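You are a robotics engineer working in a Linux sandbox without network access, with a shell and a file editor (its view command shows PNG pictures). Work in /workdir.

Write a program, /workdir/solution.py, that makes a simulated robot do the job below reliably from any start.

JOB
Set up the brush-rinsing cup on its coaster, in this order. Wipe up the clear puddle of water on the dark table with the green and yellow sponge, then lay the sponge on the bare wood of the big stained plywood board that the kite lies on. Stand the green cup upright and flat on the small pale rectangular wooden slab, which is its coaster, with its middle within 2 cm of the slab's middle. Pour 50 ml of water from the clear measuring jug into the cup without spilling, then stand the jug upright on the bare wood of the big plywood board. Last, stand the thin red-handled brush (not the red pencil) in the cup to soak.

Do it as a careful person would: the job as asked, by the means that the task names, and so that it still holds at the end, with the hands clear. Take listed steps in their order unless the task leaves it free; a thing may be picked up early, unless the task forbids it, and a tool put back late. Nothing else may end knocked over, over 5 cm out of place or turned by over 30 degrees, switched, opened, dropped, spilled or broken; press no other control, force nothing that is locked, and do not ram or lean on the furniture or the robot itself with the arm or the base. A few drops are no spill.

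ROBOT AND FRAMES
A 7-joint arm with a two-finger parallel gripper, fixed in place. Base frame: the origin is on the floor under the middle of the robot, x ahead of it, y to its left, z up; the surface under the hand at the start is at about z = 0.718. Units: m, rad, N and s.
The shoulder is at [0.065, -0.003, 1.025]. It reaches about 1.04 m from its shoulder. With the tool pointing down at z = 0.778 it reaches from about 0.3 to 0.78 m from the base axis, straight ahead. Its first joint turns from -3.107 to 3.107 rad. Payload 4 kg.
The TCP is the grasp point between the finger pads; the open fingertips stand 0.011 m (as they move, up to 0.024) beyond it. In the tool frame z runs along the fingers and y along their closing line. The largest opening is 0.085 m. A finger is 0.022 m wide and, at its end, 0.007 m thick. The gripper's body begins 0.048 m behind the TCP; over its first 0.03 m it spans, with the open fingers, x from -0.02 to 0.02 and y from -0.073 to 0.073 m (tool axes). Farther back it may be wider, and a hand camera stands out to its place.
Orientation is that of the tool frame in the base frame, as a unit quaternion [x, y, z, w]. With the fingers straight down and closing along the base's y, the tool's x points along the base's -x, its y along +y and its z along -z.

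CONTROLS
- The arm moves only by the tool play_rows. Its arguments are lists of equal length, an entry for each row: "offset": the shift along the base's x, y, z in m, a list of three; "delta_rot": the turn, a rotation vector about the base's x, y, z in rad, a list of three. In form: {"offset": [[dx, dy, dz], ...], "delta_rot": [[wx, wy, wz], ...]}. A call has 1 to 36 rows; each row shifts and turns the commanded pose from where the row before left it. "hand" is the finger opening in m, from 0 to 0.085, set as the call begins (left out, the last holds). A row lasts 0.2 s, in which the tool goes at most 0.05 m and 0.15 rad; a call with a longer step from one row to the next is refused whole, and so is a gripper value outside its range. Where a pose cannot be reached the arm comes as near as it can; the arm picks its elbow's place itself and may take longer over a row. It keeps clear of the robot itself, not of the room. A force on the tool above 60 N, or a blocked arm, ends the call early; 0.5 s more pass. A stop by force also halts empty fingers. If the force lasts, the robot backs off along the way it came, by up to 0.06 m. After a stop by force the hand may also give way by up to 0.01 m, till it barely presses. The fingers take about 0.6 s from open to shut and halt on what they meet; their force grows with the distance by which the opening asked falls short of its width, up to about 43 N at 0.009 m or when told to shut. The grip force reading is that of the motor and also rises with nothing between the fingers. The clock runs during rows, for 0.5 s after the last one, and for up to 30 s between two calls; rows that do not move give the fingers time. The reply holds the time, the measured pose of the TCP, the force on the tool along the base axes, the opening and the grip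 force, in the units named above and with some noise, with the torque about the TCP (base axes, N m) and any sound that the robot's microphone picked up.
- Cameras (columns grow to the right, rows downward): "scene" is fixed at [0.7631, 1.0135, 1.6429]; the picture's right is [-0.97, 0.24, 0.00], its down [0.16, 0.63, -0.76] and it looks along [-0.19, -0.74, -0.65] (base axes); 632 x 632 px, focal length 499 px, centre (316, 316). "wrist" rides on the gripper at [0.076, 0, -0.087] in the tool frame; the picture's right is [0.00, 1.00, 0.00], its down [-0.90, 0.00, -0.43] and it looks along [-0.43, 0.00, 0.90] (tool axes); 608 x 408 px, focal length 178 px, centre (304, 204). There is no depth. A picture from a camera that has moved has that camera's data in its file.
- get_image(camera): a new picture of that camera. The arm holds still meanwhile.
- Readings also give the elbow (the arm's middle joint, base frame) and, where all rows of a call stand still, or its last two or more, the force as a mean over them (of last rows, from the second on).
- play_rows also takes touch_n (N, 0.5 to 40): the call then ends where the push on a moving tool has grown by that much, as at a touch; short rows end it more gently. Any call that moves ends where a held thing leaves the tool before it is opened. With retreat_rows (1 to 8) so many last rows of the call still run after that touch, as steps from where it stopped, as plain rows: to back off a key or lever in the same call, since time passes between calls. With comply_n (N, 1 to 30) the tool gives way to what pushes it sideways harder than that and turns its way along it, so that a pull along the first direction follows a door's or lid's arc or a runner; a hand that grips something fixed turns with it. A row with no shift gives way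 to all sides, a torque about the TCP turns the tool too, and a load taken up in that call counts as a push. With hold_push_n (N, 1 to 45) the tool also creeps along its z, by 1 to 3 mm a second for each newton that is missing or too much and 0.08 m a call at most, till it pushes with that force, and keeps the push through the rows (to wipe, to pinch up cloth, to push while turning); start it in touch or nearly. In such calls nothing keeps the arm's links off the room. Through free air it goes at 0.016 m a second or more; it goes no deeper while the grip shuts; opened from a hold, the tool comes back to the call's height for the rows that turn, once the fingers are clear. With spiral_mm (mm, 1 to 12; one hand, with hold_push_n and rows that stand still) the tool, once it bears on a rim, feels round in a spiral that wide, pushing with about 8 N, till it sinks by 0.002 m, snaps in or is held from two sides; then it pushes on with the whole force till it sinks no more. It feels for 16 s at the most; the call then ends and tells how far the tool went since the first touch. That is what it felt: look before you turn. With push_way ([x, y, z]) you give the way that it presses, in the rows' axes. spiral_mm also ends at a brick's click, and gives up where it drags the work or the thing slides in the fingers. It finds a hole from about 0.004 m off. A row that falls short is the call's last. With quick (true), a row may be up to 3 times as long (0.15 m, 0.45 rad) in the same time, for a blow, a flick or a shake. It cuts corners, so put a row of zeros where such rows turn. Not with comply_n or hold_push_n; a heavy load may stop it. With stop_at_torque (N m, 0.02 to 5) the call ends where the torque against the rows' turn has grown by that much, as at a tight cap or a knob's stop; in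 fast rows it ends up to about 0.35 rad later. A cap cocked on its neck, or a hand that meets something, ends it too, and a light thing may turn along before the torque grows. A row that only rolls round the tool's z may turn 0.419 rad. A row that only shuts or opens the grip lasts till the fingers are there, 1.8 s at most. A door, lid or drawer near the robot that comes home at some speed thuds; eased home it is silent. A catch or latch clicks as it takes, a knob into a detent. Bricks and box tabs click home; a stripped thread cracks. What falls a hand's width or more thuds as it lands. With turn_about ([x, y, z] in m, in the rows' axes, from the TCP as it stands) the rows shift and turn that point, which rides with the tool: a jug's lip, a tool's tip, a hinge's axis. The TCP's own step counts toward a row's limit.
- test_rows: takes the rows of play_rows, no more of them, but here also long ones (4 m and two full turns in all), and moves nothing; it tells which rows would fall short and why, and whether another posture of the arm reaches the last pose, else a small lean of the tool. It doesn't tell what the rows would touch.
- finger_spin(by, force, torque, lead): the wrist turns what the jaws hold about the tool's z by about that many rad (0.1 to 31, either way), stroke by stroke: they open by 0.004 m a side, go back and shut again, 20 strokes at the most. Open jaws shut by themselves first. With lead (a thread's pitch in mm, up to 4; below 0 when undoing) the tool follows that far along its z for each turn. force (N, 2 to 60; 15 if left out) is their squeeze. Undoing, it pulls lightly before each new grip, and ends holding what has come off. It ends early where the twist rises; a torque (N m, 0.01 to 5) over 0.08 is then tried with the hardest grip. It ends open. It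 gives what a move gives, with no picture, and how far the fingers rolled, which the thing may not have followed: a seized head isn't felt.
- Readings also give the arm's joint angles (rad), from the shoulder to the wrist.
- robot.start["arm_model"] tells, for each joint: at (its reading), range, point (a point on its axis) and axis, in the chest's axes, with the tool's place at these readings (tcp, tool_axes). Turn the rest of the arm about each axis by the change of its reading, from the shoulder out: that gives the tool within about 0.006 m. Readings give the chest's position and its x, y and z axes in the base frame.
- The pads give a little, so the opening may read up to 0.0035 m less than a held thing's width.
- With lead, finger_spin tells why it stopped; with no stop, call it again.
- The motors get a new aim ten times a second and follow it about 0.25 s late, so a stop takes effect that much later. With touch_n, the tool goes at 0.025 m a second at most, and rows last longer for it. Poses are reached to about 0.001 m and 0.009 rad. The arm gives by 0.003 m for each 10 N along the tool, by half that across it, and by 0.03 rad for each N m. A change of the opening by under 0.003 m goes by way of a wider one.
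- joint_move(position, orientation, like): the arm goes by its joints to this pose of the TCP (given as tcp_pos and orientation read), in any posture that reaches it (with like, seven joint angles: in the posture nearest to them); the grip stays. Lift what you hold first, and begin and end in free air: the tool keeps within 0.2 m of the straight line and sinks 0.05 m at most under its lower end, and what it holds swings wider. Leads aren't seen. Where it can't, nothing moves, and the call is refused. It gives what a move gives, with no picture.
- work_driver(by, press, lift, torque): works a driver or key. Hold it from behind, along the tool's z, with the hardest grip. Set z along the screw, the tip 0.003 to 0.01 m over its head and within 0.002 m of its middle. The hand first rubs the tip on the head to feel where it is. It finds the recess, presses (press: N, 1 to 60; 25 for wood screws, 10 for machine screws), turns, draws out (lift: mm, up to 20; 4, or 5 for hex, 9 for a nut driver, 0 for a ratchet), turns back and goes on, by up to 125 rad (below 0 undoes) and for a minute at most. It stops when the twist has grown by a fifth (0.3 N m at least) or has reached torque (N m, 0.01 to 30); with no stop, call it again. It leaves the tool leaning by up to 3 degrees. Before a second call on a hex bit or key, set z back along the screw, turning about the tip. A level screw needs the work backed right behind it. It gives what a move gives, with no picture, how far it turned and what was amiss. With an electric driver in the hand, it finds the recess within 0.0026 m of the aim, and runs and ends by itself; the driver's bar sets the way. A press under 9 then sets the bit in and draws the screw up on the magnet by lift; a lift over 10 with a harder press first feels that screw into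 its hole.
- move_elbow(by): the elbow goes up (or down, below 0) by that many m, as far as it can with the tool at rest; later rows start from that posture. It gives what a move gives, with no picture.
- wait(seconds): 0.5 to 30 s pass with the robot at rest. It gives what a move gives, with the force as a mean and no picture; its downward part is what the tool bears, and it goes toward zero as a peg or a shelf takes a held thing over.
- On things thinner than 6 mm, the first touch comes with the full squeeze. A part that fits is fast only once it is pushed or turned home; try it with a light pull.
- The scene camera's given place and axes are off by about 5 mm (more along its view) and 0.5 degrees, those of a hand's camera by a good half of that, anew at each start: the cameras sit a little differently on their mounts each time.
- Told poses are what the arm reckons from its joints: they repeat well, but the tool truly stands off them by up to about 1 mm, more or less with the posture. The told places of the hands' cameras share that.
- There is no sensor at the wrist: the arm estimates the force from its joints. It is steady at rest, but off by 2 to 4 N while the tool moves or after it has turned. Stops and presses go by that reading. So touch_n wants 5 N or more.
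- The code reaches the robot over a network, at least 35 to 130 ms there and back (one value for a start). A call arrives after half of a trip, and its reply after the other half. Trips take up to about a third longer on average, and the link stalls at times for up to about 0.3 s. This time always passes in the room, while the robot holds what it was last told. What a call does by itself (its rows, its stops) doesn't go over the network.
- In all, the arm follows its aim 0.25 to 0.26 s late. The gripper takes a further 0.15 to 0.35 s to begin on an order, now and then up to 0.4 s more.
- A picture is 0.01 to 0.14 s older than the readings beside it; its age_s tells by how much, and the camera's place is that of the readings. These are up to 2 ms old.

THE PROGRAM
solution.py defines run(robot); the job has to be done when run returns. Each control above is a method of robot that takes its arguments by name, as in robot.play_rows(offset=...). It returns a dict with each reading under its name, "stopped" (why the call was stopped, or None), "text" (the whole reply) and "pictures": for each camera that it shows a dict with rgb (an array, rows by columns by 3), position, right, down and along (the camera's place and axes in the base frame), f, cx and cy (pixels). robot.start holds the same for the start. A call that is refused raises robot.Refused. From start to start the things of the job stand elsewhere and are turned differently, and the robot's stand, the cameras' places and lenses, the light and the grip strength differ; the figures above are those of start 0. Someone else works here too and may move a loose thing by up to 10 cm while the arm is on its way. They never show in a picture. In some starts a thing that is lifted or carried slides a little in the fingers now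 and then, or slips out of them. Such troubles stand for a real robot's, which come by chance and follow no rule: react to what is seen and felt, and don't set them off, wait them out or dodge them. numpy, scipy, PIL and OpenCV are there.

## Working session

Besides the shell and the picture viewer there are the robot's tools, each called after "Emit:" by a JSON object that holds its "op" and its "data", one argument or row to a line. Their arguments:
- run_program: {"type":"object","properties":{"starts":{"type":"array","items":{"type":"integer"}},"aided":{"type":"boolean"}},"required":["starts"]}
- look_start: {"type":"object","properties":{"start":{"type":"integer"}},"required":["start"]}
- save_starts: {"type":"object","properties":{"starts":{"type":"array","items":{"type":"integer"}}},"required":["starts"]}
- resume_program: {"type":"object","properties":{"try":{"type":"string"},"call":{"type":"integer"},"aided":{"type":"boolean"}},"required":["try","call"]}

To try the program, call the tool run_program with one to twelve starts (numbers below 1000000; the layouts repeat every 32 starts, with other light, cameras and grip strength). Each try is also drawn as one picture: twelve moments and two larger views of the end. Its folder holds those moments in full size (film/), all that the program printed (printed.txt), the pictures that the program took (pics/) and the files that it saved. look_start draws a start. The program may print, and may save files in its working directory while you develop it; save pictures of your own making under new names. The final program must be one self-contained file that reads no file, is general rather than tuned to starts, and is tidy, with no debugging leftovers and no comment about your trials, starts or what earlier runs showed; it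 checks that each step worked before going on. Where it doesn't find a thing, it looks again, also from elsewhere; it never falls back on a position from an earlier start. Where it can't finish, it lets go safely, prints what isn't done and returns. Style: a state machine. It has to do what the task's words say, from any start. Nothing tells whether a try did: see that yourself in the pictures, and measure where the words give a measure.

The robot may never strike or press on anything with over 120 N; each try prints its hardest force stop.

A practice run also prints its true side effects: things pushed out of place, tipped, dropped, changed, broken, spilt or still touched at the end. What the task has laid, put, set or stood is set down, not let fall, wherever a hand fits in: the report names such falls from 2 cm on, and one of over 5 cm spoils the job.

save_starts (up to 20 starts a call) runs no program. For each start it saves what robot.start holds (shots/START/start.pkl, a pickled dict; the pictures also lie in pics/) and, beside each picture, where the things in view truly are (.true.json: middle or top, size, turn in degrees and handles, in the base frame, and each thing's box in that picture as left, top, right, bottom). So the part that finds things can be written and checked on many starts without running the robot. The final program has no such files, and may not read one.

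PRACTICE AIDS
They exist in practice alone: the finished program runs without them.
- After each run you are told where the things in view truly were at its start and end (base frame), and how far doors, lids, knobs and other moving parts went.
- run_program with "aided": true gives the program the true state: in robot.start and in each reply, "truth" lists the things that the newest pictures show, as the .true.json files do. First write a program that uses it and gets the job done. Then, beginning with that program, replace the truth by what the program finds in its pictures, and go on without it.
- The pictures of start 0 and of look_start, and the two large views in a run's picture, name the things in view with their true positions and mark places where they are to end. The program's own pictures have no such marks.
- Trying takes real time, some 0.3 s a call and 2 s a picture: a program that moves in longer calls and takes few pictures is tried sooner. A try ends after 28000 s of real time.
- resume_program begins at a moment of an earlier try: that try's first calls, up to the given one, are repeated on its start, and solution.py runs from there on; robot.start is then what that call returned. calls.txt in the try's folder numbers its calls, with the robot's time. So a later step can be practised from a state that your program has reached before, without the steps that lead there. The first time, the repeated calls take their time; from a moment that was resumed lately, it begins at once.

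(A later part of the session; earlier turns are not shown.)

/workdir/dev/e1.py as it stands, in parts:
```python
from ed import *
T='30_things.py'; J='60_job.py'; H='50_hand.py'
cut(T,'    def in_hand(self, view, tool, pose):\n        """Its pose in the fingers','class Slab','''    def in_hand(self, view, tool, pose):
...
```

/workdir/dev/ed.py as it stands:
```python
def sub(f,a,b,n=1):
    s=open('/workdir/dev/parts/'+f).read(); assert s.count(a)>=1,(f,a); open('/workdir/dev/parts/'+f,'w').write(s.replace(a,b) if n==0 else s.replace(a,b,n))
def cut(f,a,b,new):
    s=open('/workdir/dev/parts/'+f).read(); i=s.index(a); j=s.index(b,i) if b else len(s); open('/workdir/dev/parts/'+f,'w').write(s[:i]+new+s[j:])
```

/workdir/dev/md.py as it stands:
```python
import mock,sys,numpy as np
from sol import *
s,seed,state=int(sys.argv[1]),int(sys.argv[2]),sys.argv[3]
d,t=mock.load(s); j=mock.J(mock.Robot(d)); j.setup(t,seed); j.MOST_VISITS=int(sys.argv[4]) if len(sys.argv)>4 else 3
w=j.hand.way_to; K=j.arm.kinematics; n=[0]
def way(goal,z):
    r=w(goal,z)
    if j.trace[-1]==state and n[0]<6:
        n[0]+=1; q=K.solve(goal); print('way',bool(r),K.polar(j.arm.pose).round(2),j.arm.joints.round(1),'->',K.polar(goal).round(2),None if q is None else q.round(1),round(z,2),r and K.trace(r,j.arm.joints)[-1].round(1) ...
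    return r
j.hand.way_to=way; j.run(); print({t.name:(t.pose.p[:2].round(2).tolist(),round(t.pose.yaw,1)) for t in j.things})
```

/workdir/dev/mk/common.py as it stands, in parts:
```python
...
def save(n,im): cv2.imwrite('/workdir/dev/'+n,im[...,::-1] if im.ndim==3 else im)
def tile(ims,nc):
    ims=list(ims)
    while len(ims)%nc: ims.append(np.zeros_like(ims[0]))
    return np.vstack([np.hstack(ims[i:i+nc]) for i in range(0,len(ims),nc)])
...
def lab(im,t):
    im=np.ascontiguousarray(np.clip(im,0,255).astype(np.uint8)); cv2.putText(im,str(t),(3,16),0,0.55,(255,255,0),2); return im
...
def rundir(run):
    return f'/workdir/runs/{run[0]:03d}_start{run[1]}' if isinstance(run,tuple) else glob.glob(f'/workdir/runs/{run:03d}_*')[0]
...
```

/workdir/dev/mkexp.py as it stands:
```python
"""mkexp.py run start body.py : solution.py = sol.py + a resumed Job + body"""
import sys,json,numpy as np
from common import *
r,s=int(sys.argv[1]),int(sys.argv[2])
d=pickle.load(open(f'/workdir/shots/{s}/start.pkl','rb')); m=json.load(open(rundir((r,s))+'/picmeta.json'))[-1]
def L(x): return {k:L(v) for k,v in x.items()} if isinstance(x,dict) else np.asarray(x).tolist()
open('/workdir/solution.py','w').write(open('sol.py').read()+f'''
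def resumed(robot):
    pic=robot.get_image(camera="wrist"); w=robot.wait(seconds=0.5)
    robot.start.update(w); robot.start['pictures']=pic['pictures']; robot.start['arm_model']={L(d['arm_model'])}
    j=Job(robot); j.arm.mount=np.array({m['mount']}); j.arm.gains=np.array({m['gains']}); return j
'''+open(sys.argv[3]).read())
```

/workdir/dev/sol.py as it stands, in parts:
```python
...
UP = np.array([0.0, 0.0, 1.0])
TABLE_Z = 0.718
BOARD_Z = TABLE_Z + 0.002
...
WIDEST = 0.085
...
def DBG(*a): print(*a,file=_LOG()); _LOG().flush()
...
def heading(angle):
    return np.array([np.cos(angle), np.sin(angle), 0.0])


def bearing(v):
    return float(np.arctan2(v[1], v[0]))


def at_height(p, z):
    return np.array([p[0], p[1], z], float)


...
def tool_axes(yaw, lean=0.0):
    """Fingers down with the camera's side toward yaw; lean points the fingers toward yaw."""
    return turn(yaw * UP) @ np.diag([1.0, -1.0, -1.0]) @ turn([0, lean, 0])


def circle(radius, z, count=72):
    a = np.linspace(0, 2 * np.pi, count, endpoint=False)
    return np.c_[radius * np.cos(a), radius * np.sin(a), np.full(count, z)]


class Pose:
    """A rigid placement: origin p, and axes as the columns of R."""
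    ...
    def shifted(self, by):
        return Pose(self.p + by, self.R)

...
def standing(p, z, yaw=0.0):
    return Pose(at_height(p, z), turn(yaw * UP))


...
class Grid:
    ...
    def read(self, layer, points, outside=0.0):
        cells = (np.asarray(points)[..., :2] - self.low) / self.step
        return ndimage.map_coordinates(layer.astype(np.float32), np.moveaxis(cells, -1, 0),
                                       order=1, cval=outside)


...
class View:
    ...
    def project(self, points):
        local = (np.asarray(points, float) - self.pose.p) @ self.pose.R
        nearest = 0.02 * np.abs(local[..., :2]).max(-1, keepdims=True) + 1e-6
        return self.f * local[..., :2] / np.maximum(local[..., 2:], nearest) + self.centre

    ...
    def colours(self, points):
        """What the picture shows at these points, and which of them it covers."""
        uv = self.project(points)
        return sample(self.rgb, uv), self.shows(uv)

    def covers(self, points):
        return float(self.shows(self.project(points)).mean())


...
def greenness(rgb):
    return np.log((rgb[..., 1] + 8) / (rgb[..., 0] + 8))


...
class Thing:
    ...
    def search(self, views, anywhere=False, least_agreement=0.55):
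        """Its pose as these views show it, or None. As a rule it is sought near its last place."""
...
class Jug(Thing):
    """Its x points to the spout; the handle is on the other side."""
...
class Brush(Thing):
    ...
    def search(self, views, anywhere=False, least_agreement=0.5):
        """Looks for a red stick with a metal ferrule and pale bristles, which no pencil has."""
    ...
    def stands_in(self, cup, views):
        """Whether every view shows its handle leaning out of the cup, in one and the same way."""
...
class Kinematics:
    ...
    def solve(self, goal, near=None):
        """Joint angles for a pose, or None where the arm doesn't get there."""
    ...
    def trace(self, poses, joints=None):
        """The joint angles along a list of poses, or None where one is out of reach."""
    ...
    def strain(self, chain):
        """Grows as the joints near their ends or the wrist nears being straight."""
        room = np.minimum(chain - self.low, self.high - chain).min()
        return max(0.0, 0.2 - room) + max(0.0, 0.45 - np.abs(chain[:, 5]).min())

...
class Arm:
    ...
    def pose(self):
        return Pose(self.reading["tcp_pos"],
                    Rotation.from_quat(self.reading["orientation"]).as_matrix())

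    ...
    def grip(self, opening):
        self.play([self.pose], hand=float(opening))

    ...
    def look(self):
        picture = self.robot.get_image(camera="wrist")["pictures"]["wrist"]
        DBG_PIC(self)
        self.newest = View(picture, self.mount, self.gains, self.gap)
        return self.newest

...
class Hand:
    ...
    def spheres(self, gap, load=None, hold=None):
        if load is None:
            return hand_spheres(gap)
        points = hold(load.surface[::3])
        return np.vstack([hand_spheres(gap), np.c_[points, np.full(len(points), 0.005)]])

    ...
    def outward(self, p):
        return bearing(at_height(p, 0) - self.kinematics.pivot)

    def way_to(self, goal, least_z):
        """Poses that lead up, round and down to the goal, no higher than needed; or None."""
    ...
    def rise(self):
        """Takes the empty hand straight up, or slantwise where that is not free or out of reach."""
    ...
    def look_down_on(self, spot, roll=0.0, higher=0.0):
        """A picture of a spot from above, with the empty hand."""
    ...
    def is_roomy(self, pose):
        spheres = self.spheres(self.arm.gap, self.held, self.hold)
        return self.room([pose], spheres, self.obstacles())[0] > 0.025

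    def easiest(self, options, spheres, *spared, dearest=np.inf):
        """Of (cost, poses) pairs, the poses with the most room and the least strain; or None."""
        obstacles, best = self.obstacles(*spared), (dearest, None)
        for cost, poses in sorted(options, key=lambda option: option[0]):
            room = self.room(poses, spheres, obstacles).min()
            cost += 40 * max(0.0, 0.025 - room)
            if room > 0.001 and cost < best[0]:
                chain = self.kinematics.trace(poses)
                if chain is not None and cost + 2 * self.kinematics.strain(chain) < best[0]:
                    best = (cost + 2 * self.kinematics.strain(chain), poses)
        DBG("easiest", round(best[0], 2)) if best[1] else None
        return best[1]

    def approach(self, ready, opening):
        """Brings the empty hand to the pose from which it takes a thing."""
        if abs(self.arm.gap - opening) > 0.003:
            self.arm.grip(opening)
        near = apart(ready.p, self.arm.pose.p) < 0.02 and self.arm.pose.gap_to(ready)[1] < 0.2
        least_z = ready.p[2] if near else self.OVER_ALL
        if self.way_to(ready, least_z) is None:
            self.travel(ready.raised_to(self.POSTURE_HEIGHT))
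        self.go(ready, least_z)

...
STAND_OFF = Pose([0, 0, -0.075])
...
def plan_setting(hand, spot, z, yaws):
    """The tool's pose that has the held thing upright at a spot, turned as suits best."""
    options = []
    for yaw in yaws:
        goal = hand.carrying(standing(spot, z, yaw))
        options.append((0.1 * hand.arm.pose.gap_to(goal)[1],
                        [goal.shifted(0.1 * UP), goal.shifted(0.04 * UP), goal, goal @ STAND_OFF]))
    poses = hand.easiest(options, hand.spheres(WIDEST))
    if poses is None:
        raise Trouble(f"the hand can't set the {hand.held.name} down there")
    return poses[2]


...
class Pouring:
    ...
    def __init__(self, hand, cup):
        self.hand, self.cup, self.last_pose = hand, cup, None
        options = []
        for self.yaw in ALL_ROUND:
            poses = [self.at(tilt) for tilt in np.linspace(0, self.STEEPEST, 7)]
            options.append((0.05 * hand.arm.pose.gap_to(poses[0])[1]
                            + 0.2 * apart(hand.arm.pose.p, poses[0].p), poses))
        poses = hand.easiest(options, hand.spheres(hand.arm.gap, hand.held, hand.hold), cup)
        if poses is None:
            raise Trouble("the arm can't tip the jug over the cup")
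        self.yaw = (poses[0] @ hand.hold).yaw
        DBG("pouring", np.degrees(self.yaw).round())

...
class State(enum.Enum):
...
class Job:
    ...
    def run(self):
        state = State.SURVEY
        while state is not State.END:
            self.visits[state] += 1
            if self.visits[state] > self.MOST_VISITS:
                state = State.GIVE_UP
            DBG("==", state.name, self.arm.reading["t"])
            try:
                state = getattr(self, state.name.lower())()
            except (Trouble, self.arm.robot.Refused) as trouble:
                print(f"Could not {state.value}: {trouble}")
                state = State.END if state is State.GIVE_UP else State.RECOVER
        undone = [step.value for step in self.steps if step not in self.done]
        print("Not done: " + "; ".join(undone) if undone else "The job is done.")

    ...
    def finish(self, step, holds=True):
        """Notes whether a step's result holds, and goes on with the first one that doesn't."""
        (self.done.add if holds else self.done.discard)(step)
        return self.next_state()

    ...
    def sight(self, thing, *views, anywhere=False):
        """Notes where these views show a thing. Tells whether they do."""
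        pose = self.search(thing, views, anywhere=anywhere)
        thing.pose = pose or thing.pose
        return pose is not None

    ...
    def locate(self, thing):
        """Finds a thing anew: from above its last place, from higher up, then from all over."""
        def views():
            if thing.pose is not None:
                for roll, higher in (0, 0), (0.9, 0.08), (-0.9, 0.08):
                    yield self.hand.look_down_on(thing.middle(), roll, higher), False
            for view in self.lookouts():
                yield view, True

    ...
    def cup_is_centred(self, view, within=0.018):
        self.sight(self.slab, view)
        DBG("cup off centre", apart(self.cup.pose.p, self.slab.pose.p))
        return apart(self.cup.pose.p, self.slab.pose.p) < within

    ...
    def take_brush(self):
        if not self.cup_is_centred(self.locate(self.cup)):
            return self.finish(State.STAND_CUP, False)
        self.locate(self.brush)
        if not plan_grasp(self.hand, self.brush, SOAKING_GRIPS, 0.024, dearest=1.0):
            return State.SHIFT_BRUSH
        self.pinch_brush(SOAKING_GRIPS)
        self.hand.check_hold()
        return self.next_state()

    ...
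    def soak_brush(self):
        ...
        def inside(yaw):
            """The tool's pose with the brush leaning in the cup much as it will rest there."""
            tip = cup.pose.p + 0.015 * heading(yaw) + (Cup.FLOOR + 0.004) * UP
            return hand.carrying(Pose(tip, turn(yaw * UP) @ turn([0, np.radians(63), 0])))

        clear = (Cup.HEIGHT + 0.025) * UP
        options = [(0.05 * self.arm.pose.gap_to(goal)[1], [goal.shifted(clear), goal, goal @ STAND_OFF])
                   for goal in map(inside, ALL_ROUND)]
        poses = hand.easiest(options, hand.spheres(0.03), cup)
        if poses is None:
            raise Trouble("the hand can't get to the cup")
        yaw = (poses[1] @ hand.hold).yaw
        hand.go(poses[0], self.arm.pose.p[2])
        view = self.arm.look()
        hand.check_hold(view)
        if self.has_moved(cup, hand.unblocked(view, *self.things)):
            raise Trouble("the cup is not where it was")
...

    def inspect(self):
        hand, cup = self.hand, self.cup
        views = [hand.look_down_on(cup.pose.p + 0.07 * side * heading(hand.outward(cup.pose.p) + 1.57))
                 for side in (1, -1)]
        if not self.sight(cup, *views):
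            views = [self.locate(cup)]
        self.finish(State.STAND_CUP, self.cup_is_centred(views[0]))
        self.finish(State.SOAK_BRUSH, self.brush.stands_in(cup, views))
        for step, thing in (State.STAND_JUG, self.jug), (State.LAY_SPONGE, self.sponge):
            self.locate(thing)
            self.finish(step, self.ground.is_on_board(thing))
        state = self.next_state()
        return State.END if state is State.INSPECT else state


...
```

View /workdir/dev/a.png

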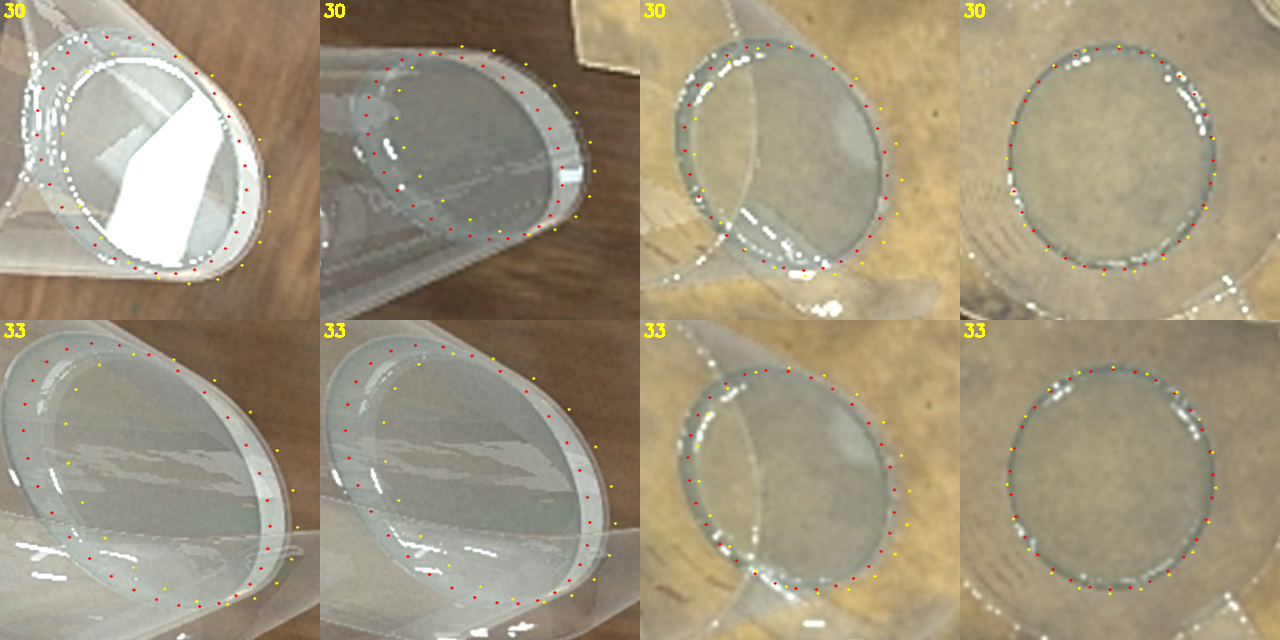

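```bash
cd /workdir/dev; cat > w2.py <<'E'
from common import *
import sol,sys,re
from sol import *
sol.DBG=lambda *a:0
for r,s in [(19,s) for s in (27,29,30,31,32,33)]+[(18,s) for s in (14,18,21,22,24,25)]:
    L=open(rundir((r,s))+'/log.txt').read(); V=views((r,s)); j=Jug()
    a=int(re.search(r'== TAKE_JUG.*?pic (\d+)',L,re.S)[1]); b=int(re.search(r'== TAKE_BRUSH.*?pic (\d+)',L,re.S)[1]); o=[]
    for vs,z in (V[:a+1],0),(V[b-1:],0.002):
        j.pose=None; j.resting=lambda spot,yaw=0:standing(spot,TABLE_Z+z,yaw); p=j.search([vs[-1] if z==0 else vs[0]],anywhere=True); hs=[]
        if p is None: o.append([]); continue
        for v in vs:
            par=np.linalg.norm(v.project(p.p+.01*UP)-v.project(p.p))
            if v.gap<0.02 or v.covers(p(circle(.05,.02)))<0.99 or v.covers(p(Jug.RIM))<0.5 or par<2: continue
            away=bearing(p.p-v.pose.p); H=np.arange(0.005,0.04,0.0001)
            P=np.array([[p.p+(0.0485+0.05*h)*heading(away+d)+h*UP for d in np.linspace(-.6,.6,25)] for h in H])
            prof=np.median(greenness(v.colours(P)[0]),1); d=ndimage.gaussian_filter1d(prof,15,order=1); k=70+d[70:].argmin(); hs.append(round(H[k]*1e3,1))
        o.append([float(x) for x in hs])
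    print(s,o,o[0] and o[1] and round((np.median(o[0])-np.median(o[1]))*np.pi*4.96**2/10),re.search(r'Poured \d+',L)[0])
E
python w2.py; cat mk/out.txt
```

```text
27 [[26.4, 23.8, 23.5, 25.6, 24.9], [18.2]] 52 Poured 49
29 [[25.2, 24.6, 24.8, 25.7, 24.5], [17.1]] 60 Poured 53
30 [[25.8, 26.1, 25.3, 25.6, 25.2, 25.3], [19.0]] 50 Poured 49
31 [[26.2, 24.7, 26.2, 24.3], [16.7]] 68 Poured 52
32 [[25.7, 26.7, 26.5, 25.9, 25.4, 25.0], [18.0]] 60 Poured 49
33 [[25.5], [17.2]] 64 Poured 48
14 [[23.9, 25.2, 24.9], [19.0]] 46 Poured 48
18 [[25.9, 25.0, 25.5, 26.5, 25.4, 24.1], [18.4]] 54 Poured 49
21 [[25.5, 24.0, 36.7, 37.7], [17.8]] 103 Poured 47
22 [[27.2, 25.3, 26.4, 24.8, 23.8], [16.4]] 69 Poured 51
24 [[23.5], [19.1]] 34 Poured 49
25 [[24.3, 26.4], [18.6]] 52 Poured 50
20 105 slab [] (0.019, 'wipe') 8 ['pour 50 ml into the cup: there is no free way for the hand', 'FAIL']
31 160 slab [] (0.003, 'wipe') 9 ["stand the cup on its coaster: the hand can't set the cup down there", 'FAIL']
```

```bash
cd /workdir/dev; cat > x1.py <<'E'
def run(robot):
    j=resumed(robot); h=j.hand
    for t in j.slab,j.cup,j.sponge,j.jug: j.locate(t)
    if j.jug.pose.p[0]>0.62: j.jug.resting=lambda spot,yaw=0:standing(spot,BOARD_Z,yaw); j.locate(j.jug)
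    print('JUG',j.jug.pose.p.tolist(),j.jug.pose.yaw)
    j.arm.grip(0.021); n=0
    for a in (np.radians([125,150,200]) if j.jug.pose.p[0]>0.62 else np.radians([-25,0,25])):
        for s in 1,-1:
            R=tool_axes(a+s*np.pi/2); g=Pose(at_height(j.jug.pose.p,0.785)+0.155*heading(a)-0.02*R[:,0],R)
            if h.is_roomy(g) and j.arm.kinematics.solve(g) is not None:
                h.approach(g,0.021); j.arm.look(); print('PIC',len(_PICS)-1); break
    h.rise()
E
python mkexp.py 19 33 x1.py; tail -2 ../runs/019_start33/calls.txt
```

```text
164 322.9 s play_rows
165 322.9 s get_image
```

Emit:
{"op": "resume_program", "data": {
  "try": "019_start33",
  "call": 2
}}

```text
start 33: the program ran to its end; ended at 54 s after 30 calls; force stops 0; side effects: none; picture: runs/020_start33/film.png
truly, at the start (base frame, m): sponge middle [0.413, -0.164, 0.734]; plywood work board top [0.91, -0.08, 0.72], turned -90.0 degrees; rinse cup middle [0.32, 0.35, 0.761], turned -90.0 degrees; dye sample board middle [0.35, 0.15, 0.722], turned -90.0 degrees; measuring jug middle [0.379, 0.492, 0.79], turned -95.0 degrees; glue brush middle [0.489, 0.051, 0.721], turned 16.0 degrees
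truly, at the end (base frame, m): sponge middle [0.413, -0.164, 0.734]; plywood work board top [0.91, -0.08, 0.72], turned -90.0 degrees; rinse cup middle [0.32, 0.35, 0.761], turned -90.0 degrees; dye sample board middle [0.35, 0.15, 0.722], turned -90.0 degrees; measuring jug middle [0.379, 0.492, 0.79], turned -95.0 degrees; glue brush middle [0.489, 0.051, 0.721], turned 16.0 degrees; bamboo paper folder middle [0.57, 0.595, 0.721], turned 3.0 degrees; thread spool middle [0.485, 0.67, 0.739], turned -90.0 degrees; pencil middle [0.63, 0.69, 0.722], turned -2.0 degrees; clothes peg middle [0.495, 0.74, 0.723], turned -70.0 degrees; clothes peg middle [0.57, 0.75, 0.723], turned -20.0 degrees
JUG [0.379933163078996, 0.5072002133827762, 0.718] 1.4918975608692358
PIC 10
PIC 11
```

Emit:
{"op": "resume_program", "data": {
  "try": "019_start33",
  "call": 164
}}

```text
start 33: the program ran to its end; ended at 389 s after 39 calls; force stops 0; side effects: none; picture: runs/021_start33/film.png
truly, at the start (base frame, m): sponge middle [0.413, -0.164, 0.734]; plywood work board top [0.91, -0.08, 0.72], turned -90.0 degrees; rinse cup middle [0.32, 0.35, 0.761], turned -90.0 degrees; dye sample board middle [0.35, 0.15, 0.722], turned -90.0 degrees; measuring jug middle [0.379, 0.492, 0.79], turned -95.0 degrees; glue brush middle [0.489, 0.051, 0.721], turned 16.0 degrees
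truly, at the end (base frame, m): sponge middle [0.699, -0.043, 0.736]; plywood work board top [0.91, -0.08, 0.72], turned -90.0 degrees; rinse cup middle [0.35, 0.15, 0.77], turned -91.0 degrees; dye sample board middle [0.35, 0.15, 0.722], turned -90.0 degrees; measuring jug middle [0.692, 0.132, 0.792], turned -132.0 degrees; glue brush middle [0.33, 0.163, 0.802], turned -31.0 degrees; paper scrap middle [0.713, 0.033, 0.721], its own corners [[0.7, 0.037, 0.72], [0.715, 0.02, 0.72], [0.724, 0.026, 0.72], [0.712, 0.047, 0.72]], 100% lying open; glue jar middle [0.818, 0.096, 0.766], turned -58.0 degrees; paper offcut middle [0.552, -0.12, 0.719], its own corners [[0.532, -0.107, 0.723], [0.535, -0.144, 0.719], [0.567, -0.155, 0.718], [0.568, -0.096, 0.718]], 100% lying open; paper offcut middle [0.522, -0.153, 0.719], its own corners [[0.5, -0.123, 0.718], [0.469, -0.146, 0.718], [0.558, -0.186, 0.718], [0.555, -0.153, 0.718]], 100% lying open; paper offcut middle [0.49, -0.187, 0.72], its own corners [[0.468, -0.148, 0.718], [0.478, -0.2, 0.722], [0.507, -0.23, 0.718], [0.499, -0.126, 0.718]], 100% lying open; paper offcut middle [0.547, -0.214, 0.72], its own corners [[0.542, -0.189, 0.718], [0.533, -0.23, 0.718], [0.558, -0.223, 0.72], [0.559, -0.203, 0.718]], 100% lying open; paper offcut middle [0.523, -0.235, 0.72], its own corners [[0.502, -0.227, 0.719], [0.507, -0.237, 0.719], [0.545, -0.25, 0.718], [0.531, -0.228, 0.718]], 100% lying open; glue jar cap middle [0.903, 0.077, 0.727], turned -90.0 degrees
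JUG [0.7018122836127823, 0.1433916958170187, 0.72] 0.8363546481285333
PIC 13
PIC 14
PIC 15
```

```bash
cd /workdir/dev; cp sol.py ../solution.py; cat > w3.py <<'E'
from common import *
from sol import *
ims=[]
for r,p,I in (20,[0.379933163078996, 0.5072002133827762, 0.718],(10,11)),(21,[0.7018122836127823, 0.1433916958170187, 0.72],(13,14,15)):
    V=views((r,33)); p=Pose(p)
    for i in I:
        v=V[i]; away=bearing(p.p-v.pose.p); H=np.arange(0.04,-0.005,-0.0001); o=[]
        for side in 0,np.pi:
            P=np.array([[p.p+(0.0485+0.05*h)*heading(away+side+d)+h*UP for d in np.linspace(-.7,.7,120)] for h in H])
            im=v.colours(P)[0]; g=ndimage.gaussian_filter1d(np.median(greenness(im),1),8,order=1)
            o.append((round(H[g.argmax()]*1e3,1),round(H[g.argmin()]*1e3,1)))
            im=lab((im-im.mean((0,1)))*3+128,i); im[::50,:14]=[255,0,0]; ims.append(im)
        print(r,i,np.array(o).tolist())
save('a.png',tile(ims,10))
E
rm a.png; python w3.py
```

```text
20 10 [[24.5, 39.2], [32.9, 4.0]]
20 11 [[24.6, 33.1], [28.1, 3.3]]
21 13 [[18.7, -3.0], [23.5, 5.1]]
21 14 [[18.3, 28.7], [21.9, 4.1]]
21 15 [[18.6, 6.2], [22.4, 4.7]]
```

View /workdir/dev/a.png

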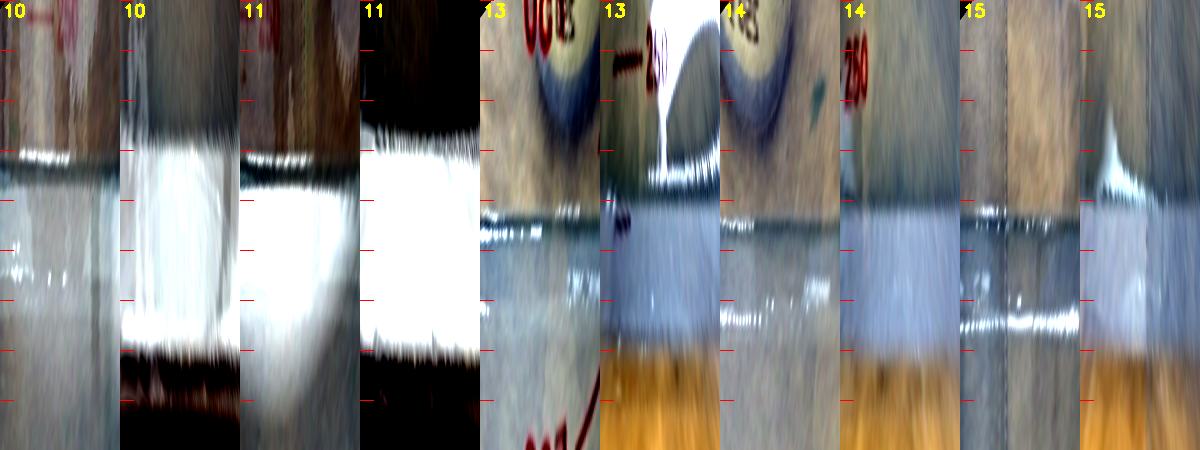

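```bash
cd /workdir/dev; cat mk/out.txt; pgrep -f mock.py | wc -l; python md.py 20 105 pour 2>&1 | cut -c1-250 | head -14; python md.py 31 160 stand_cup 2>&1 | cut -c1-250 | tail -4
```

```text
20 105 slab [] (0.019, 'wipe') 8 ['pour 50 ml into the cup: there is no free way for the hand', 'FAIL']
31 160 slab [] (0.003, 'wipe') 9 ["stand the cup on its coaster: the hand can't set the cup down there", 'FAIL']
20 110 slab [] (0.019, 'wipe') 9 ['pour 50 ml into the cup: there is no free way for the hand', 'FAIL']
31 165 slab [] (0.003, 'wipe') 8 ["stand the cup on its coaster: the hand can't set the cup down there", 'FAIL']
352 runs; longest 15 turn 54 shift 50
0
way False [1.11 0.68 0.87 2.4  0.06 0.  ] [ 1.   1.2 -0.5  0.6  0.5  1.5  2.2] -> [0.37 0.58 0.91 1.37 0.06 0.  ] [ 0.4  0.8  0.   1.1 -0.   1.3  1.4] 0.91 None
Could not pour 50 ml into the cup: there is no free way for the hand
way False [1.11 0.68 0.87 2.4  0.06 0.  ] [ 1.   1.2 -0.6  0.6  0.6  1.5  2.2] -> [0.37 0.58 0.91 1.37 0.06 0.  ] [ 0.4  0.8  0.   1.1 -0.   1.3  1.4] 0.91 None
Could not pour 50 ml into the cup: there is no free way for the hand
way False [1.11 0.68 0.87 2.4  0.06 0.  ] [ 1.   1.2 -0.7  0.6  0.7  1.6  2.2] -> [0.37 0.58 0.91 1.37 0.06 0.  ] [ 0.4  0.8  0.   1.1 -0.   1.3  1.4] 0.91 None
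Could not pour 50 ml into the cup: there is no free way for the hand
Not done: pour 50 ml into the cup; stand the jug on the board; stand the brush in the cup
{'slab': ([0.41, 0.25], -0.3), 'cup': ([0.41, 0.25], -0.0), 'jug': ([0.38, 0.55], -1.7), 'sponge': ([0.69, 0.01], -1.6), 'brush': ([0.53, 0.14], -1.9)}
Could not stand the cup on its coaster: the hand can't set the cup down there
Could not stand the cup on its coaster: the hand can't set the cup down there
Not done: stand the cup on its coaster; pour 50 ml into the cup; stand the jug on the board; stand the brush in the cup
{'slab': ([0.31, 0.04], -0.1), 'cup': ([0.32, 0.28], 0.0), 'jug': ([0.52, 0.32], 0.2), 'sponge': ([0.69, -0.09], 2.3), 'brush': ([0.48, 0.01], 1.5)}
```

```bash
cd /workdir/dev; cat > e.py <<'E'
from ed import *
cut('50_hand.py','''    def easiest''','''    def approach''','''    def easiest(self, options, spheres, *spared, dearest=np.inf, from_here=False):
        """Of (cost, poses) pairs, the poses with the most room and the least strain; or None.

        With from_here, a free way must also lead to the first of the poses.
        """
        obstacles, best = self.obstacles(*spared), None
        for cost, poses in sorted(options, key=lambda option: option[0]):
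            room = self.room(poses, spheres, obstacles).min()
            cost += 40 * max(0.0, 0.025 - room)
            chain = self.kinematics.trace(poses) if room > 0.001 and cost < dearest else None
            if chain is not None:
                cost += 2 * self.kinematics.strain(chain)
                if cost < dearest and (not from_here or self.way_to(poses[0], poses[0].p[2])):
                    dearest, best = cost, poses
        DBG("easiest", round(dearest, 2)) if best else None
        return best

''')
sub('60_job.py','''    poses = hand.easiest(options, hand.spheres(WIDEST))''','''    poses = hand.easiest(options, hand.spheres(WIDEST), from_here=True)''')
sub('60_job.py','''        poses = hand.easiest(options, hand.spheres(hand.arm.gap, hand.held, hand.hold), cup)''','''        spheres = hand.spheres(hand.arm.gap, hand.held, hand.hold)
        poses = hand.easiest(options, spheres, cup, from_here=True)''')
sub('60_job.py','''        poses = hand.easiest(options, hand.spheres(0.03), cup)''','''        poses = hand.easiest(options, hand.spheres(0.03), cup, from_here=True)''')
sub('60_job.py','''[goal.shifted(0.1 * UP), goal.shifted(0.04 * UP), goal, goal @ STAND_OFF]''','''[goal.shifted(0.04 * UP), goal.shifted(0.1 * UP), goal, goal @ STAND_OFF]''')
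sub('60_job.py','''except (Trouble, self.arm.robot.Refused) as trouble:''','''except Exception as trouble:''')
sub('60_job.py','''        self.locate(self.brush)
        if not plan_grasp''','''        if self.visits[State.SOAK_BRUSH] and self.brush.stands_in(self.cup, self.views_of_cup()):
            return self.finish(State.SOAK_BRUSH)
        self.locate(self.brush)
        if not plan_grasp''')
cut('60_job.py','''    def inspect(self):''','''        for step, thing in (State.STAND_JUG''','''    def views_of_cup(self):
        """Two pictures of the cup, from either side."""
        cup, hand = self.cup, self.hand
        aside = 0.07 * heading(hand.outward(cup.pose.p) + np.pi / 2)
        views = [hand.look_down_on(cup.pose.p + side * aside) for side in (1, -1)]
        return views if self.sight(cup, *views) else [self.locate(cup)]

    def inspect(self):
        views = self.views_of_cup()
        self.finish(State.STAND_CUP, self.cup_is_centred(views[0]))
        self.finish(State.SOAK_BRUSH, self.brush.stands_in(self.cup, views))
''')
E
python e.py; sh build.sh; cp sol.py ../solution.py; python mock.py "[(20,105),(20,110),(0,0),(1,0),(2,0),(3,0),(18,0),(16,0)]"; cp sol.py mock.py mk/; cd mk; nohup python mock.py "[(s,k and k+5*s+200) for k in range(11) for s in range(32)]" > out.txt 2>&1 &
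```

```text
8 runs; longest 8 turn 2 shift 1
```

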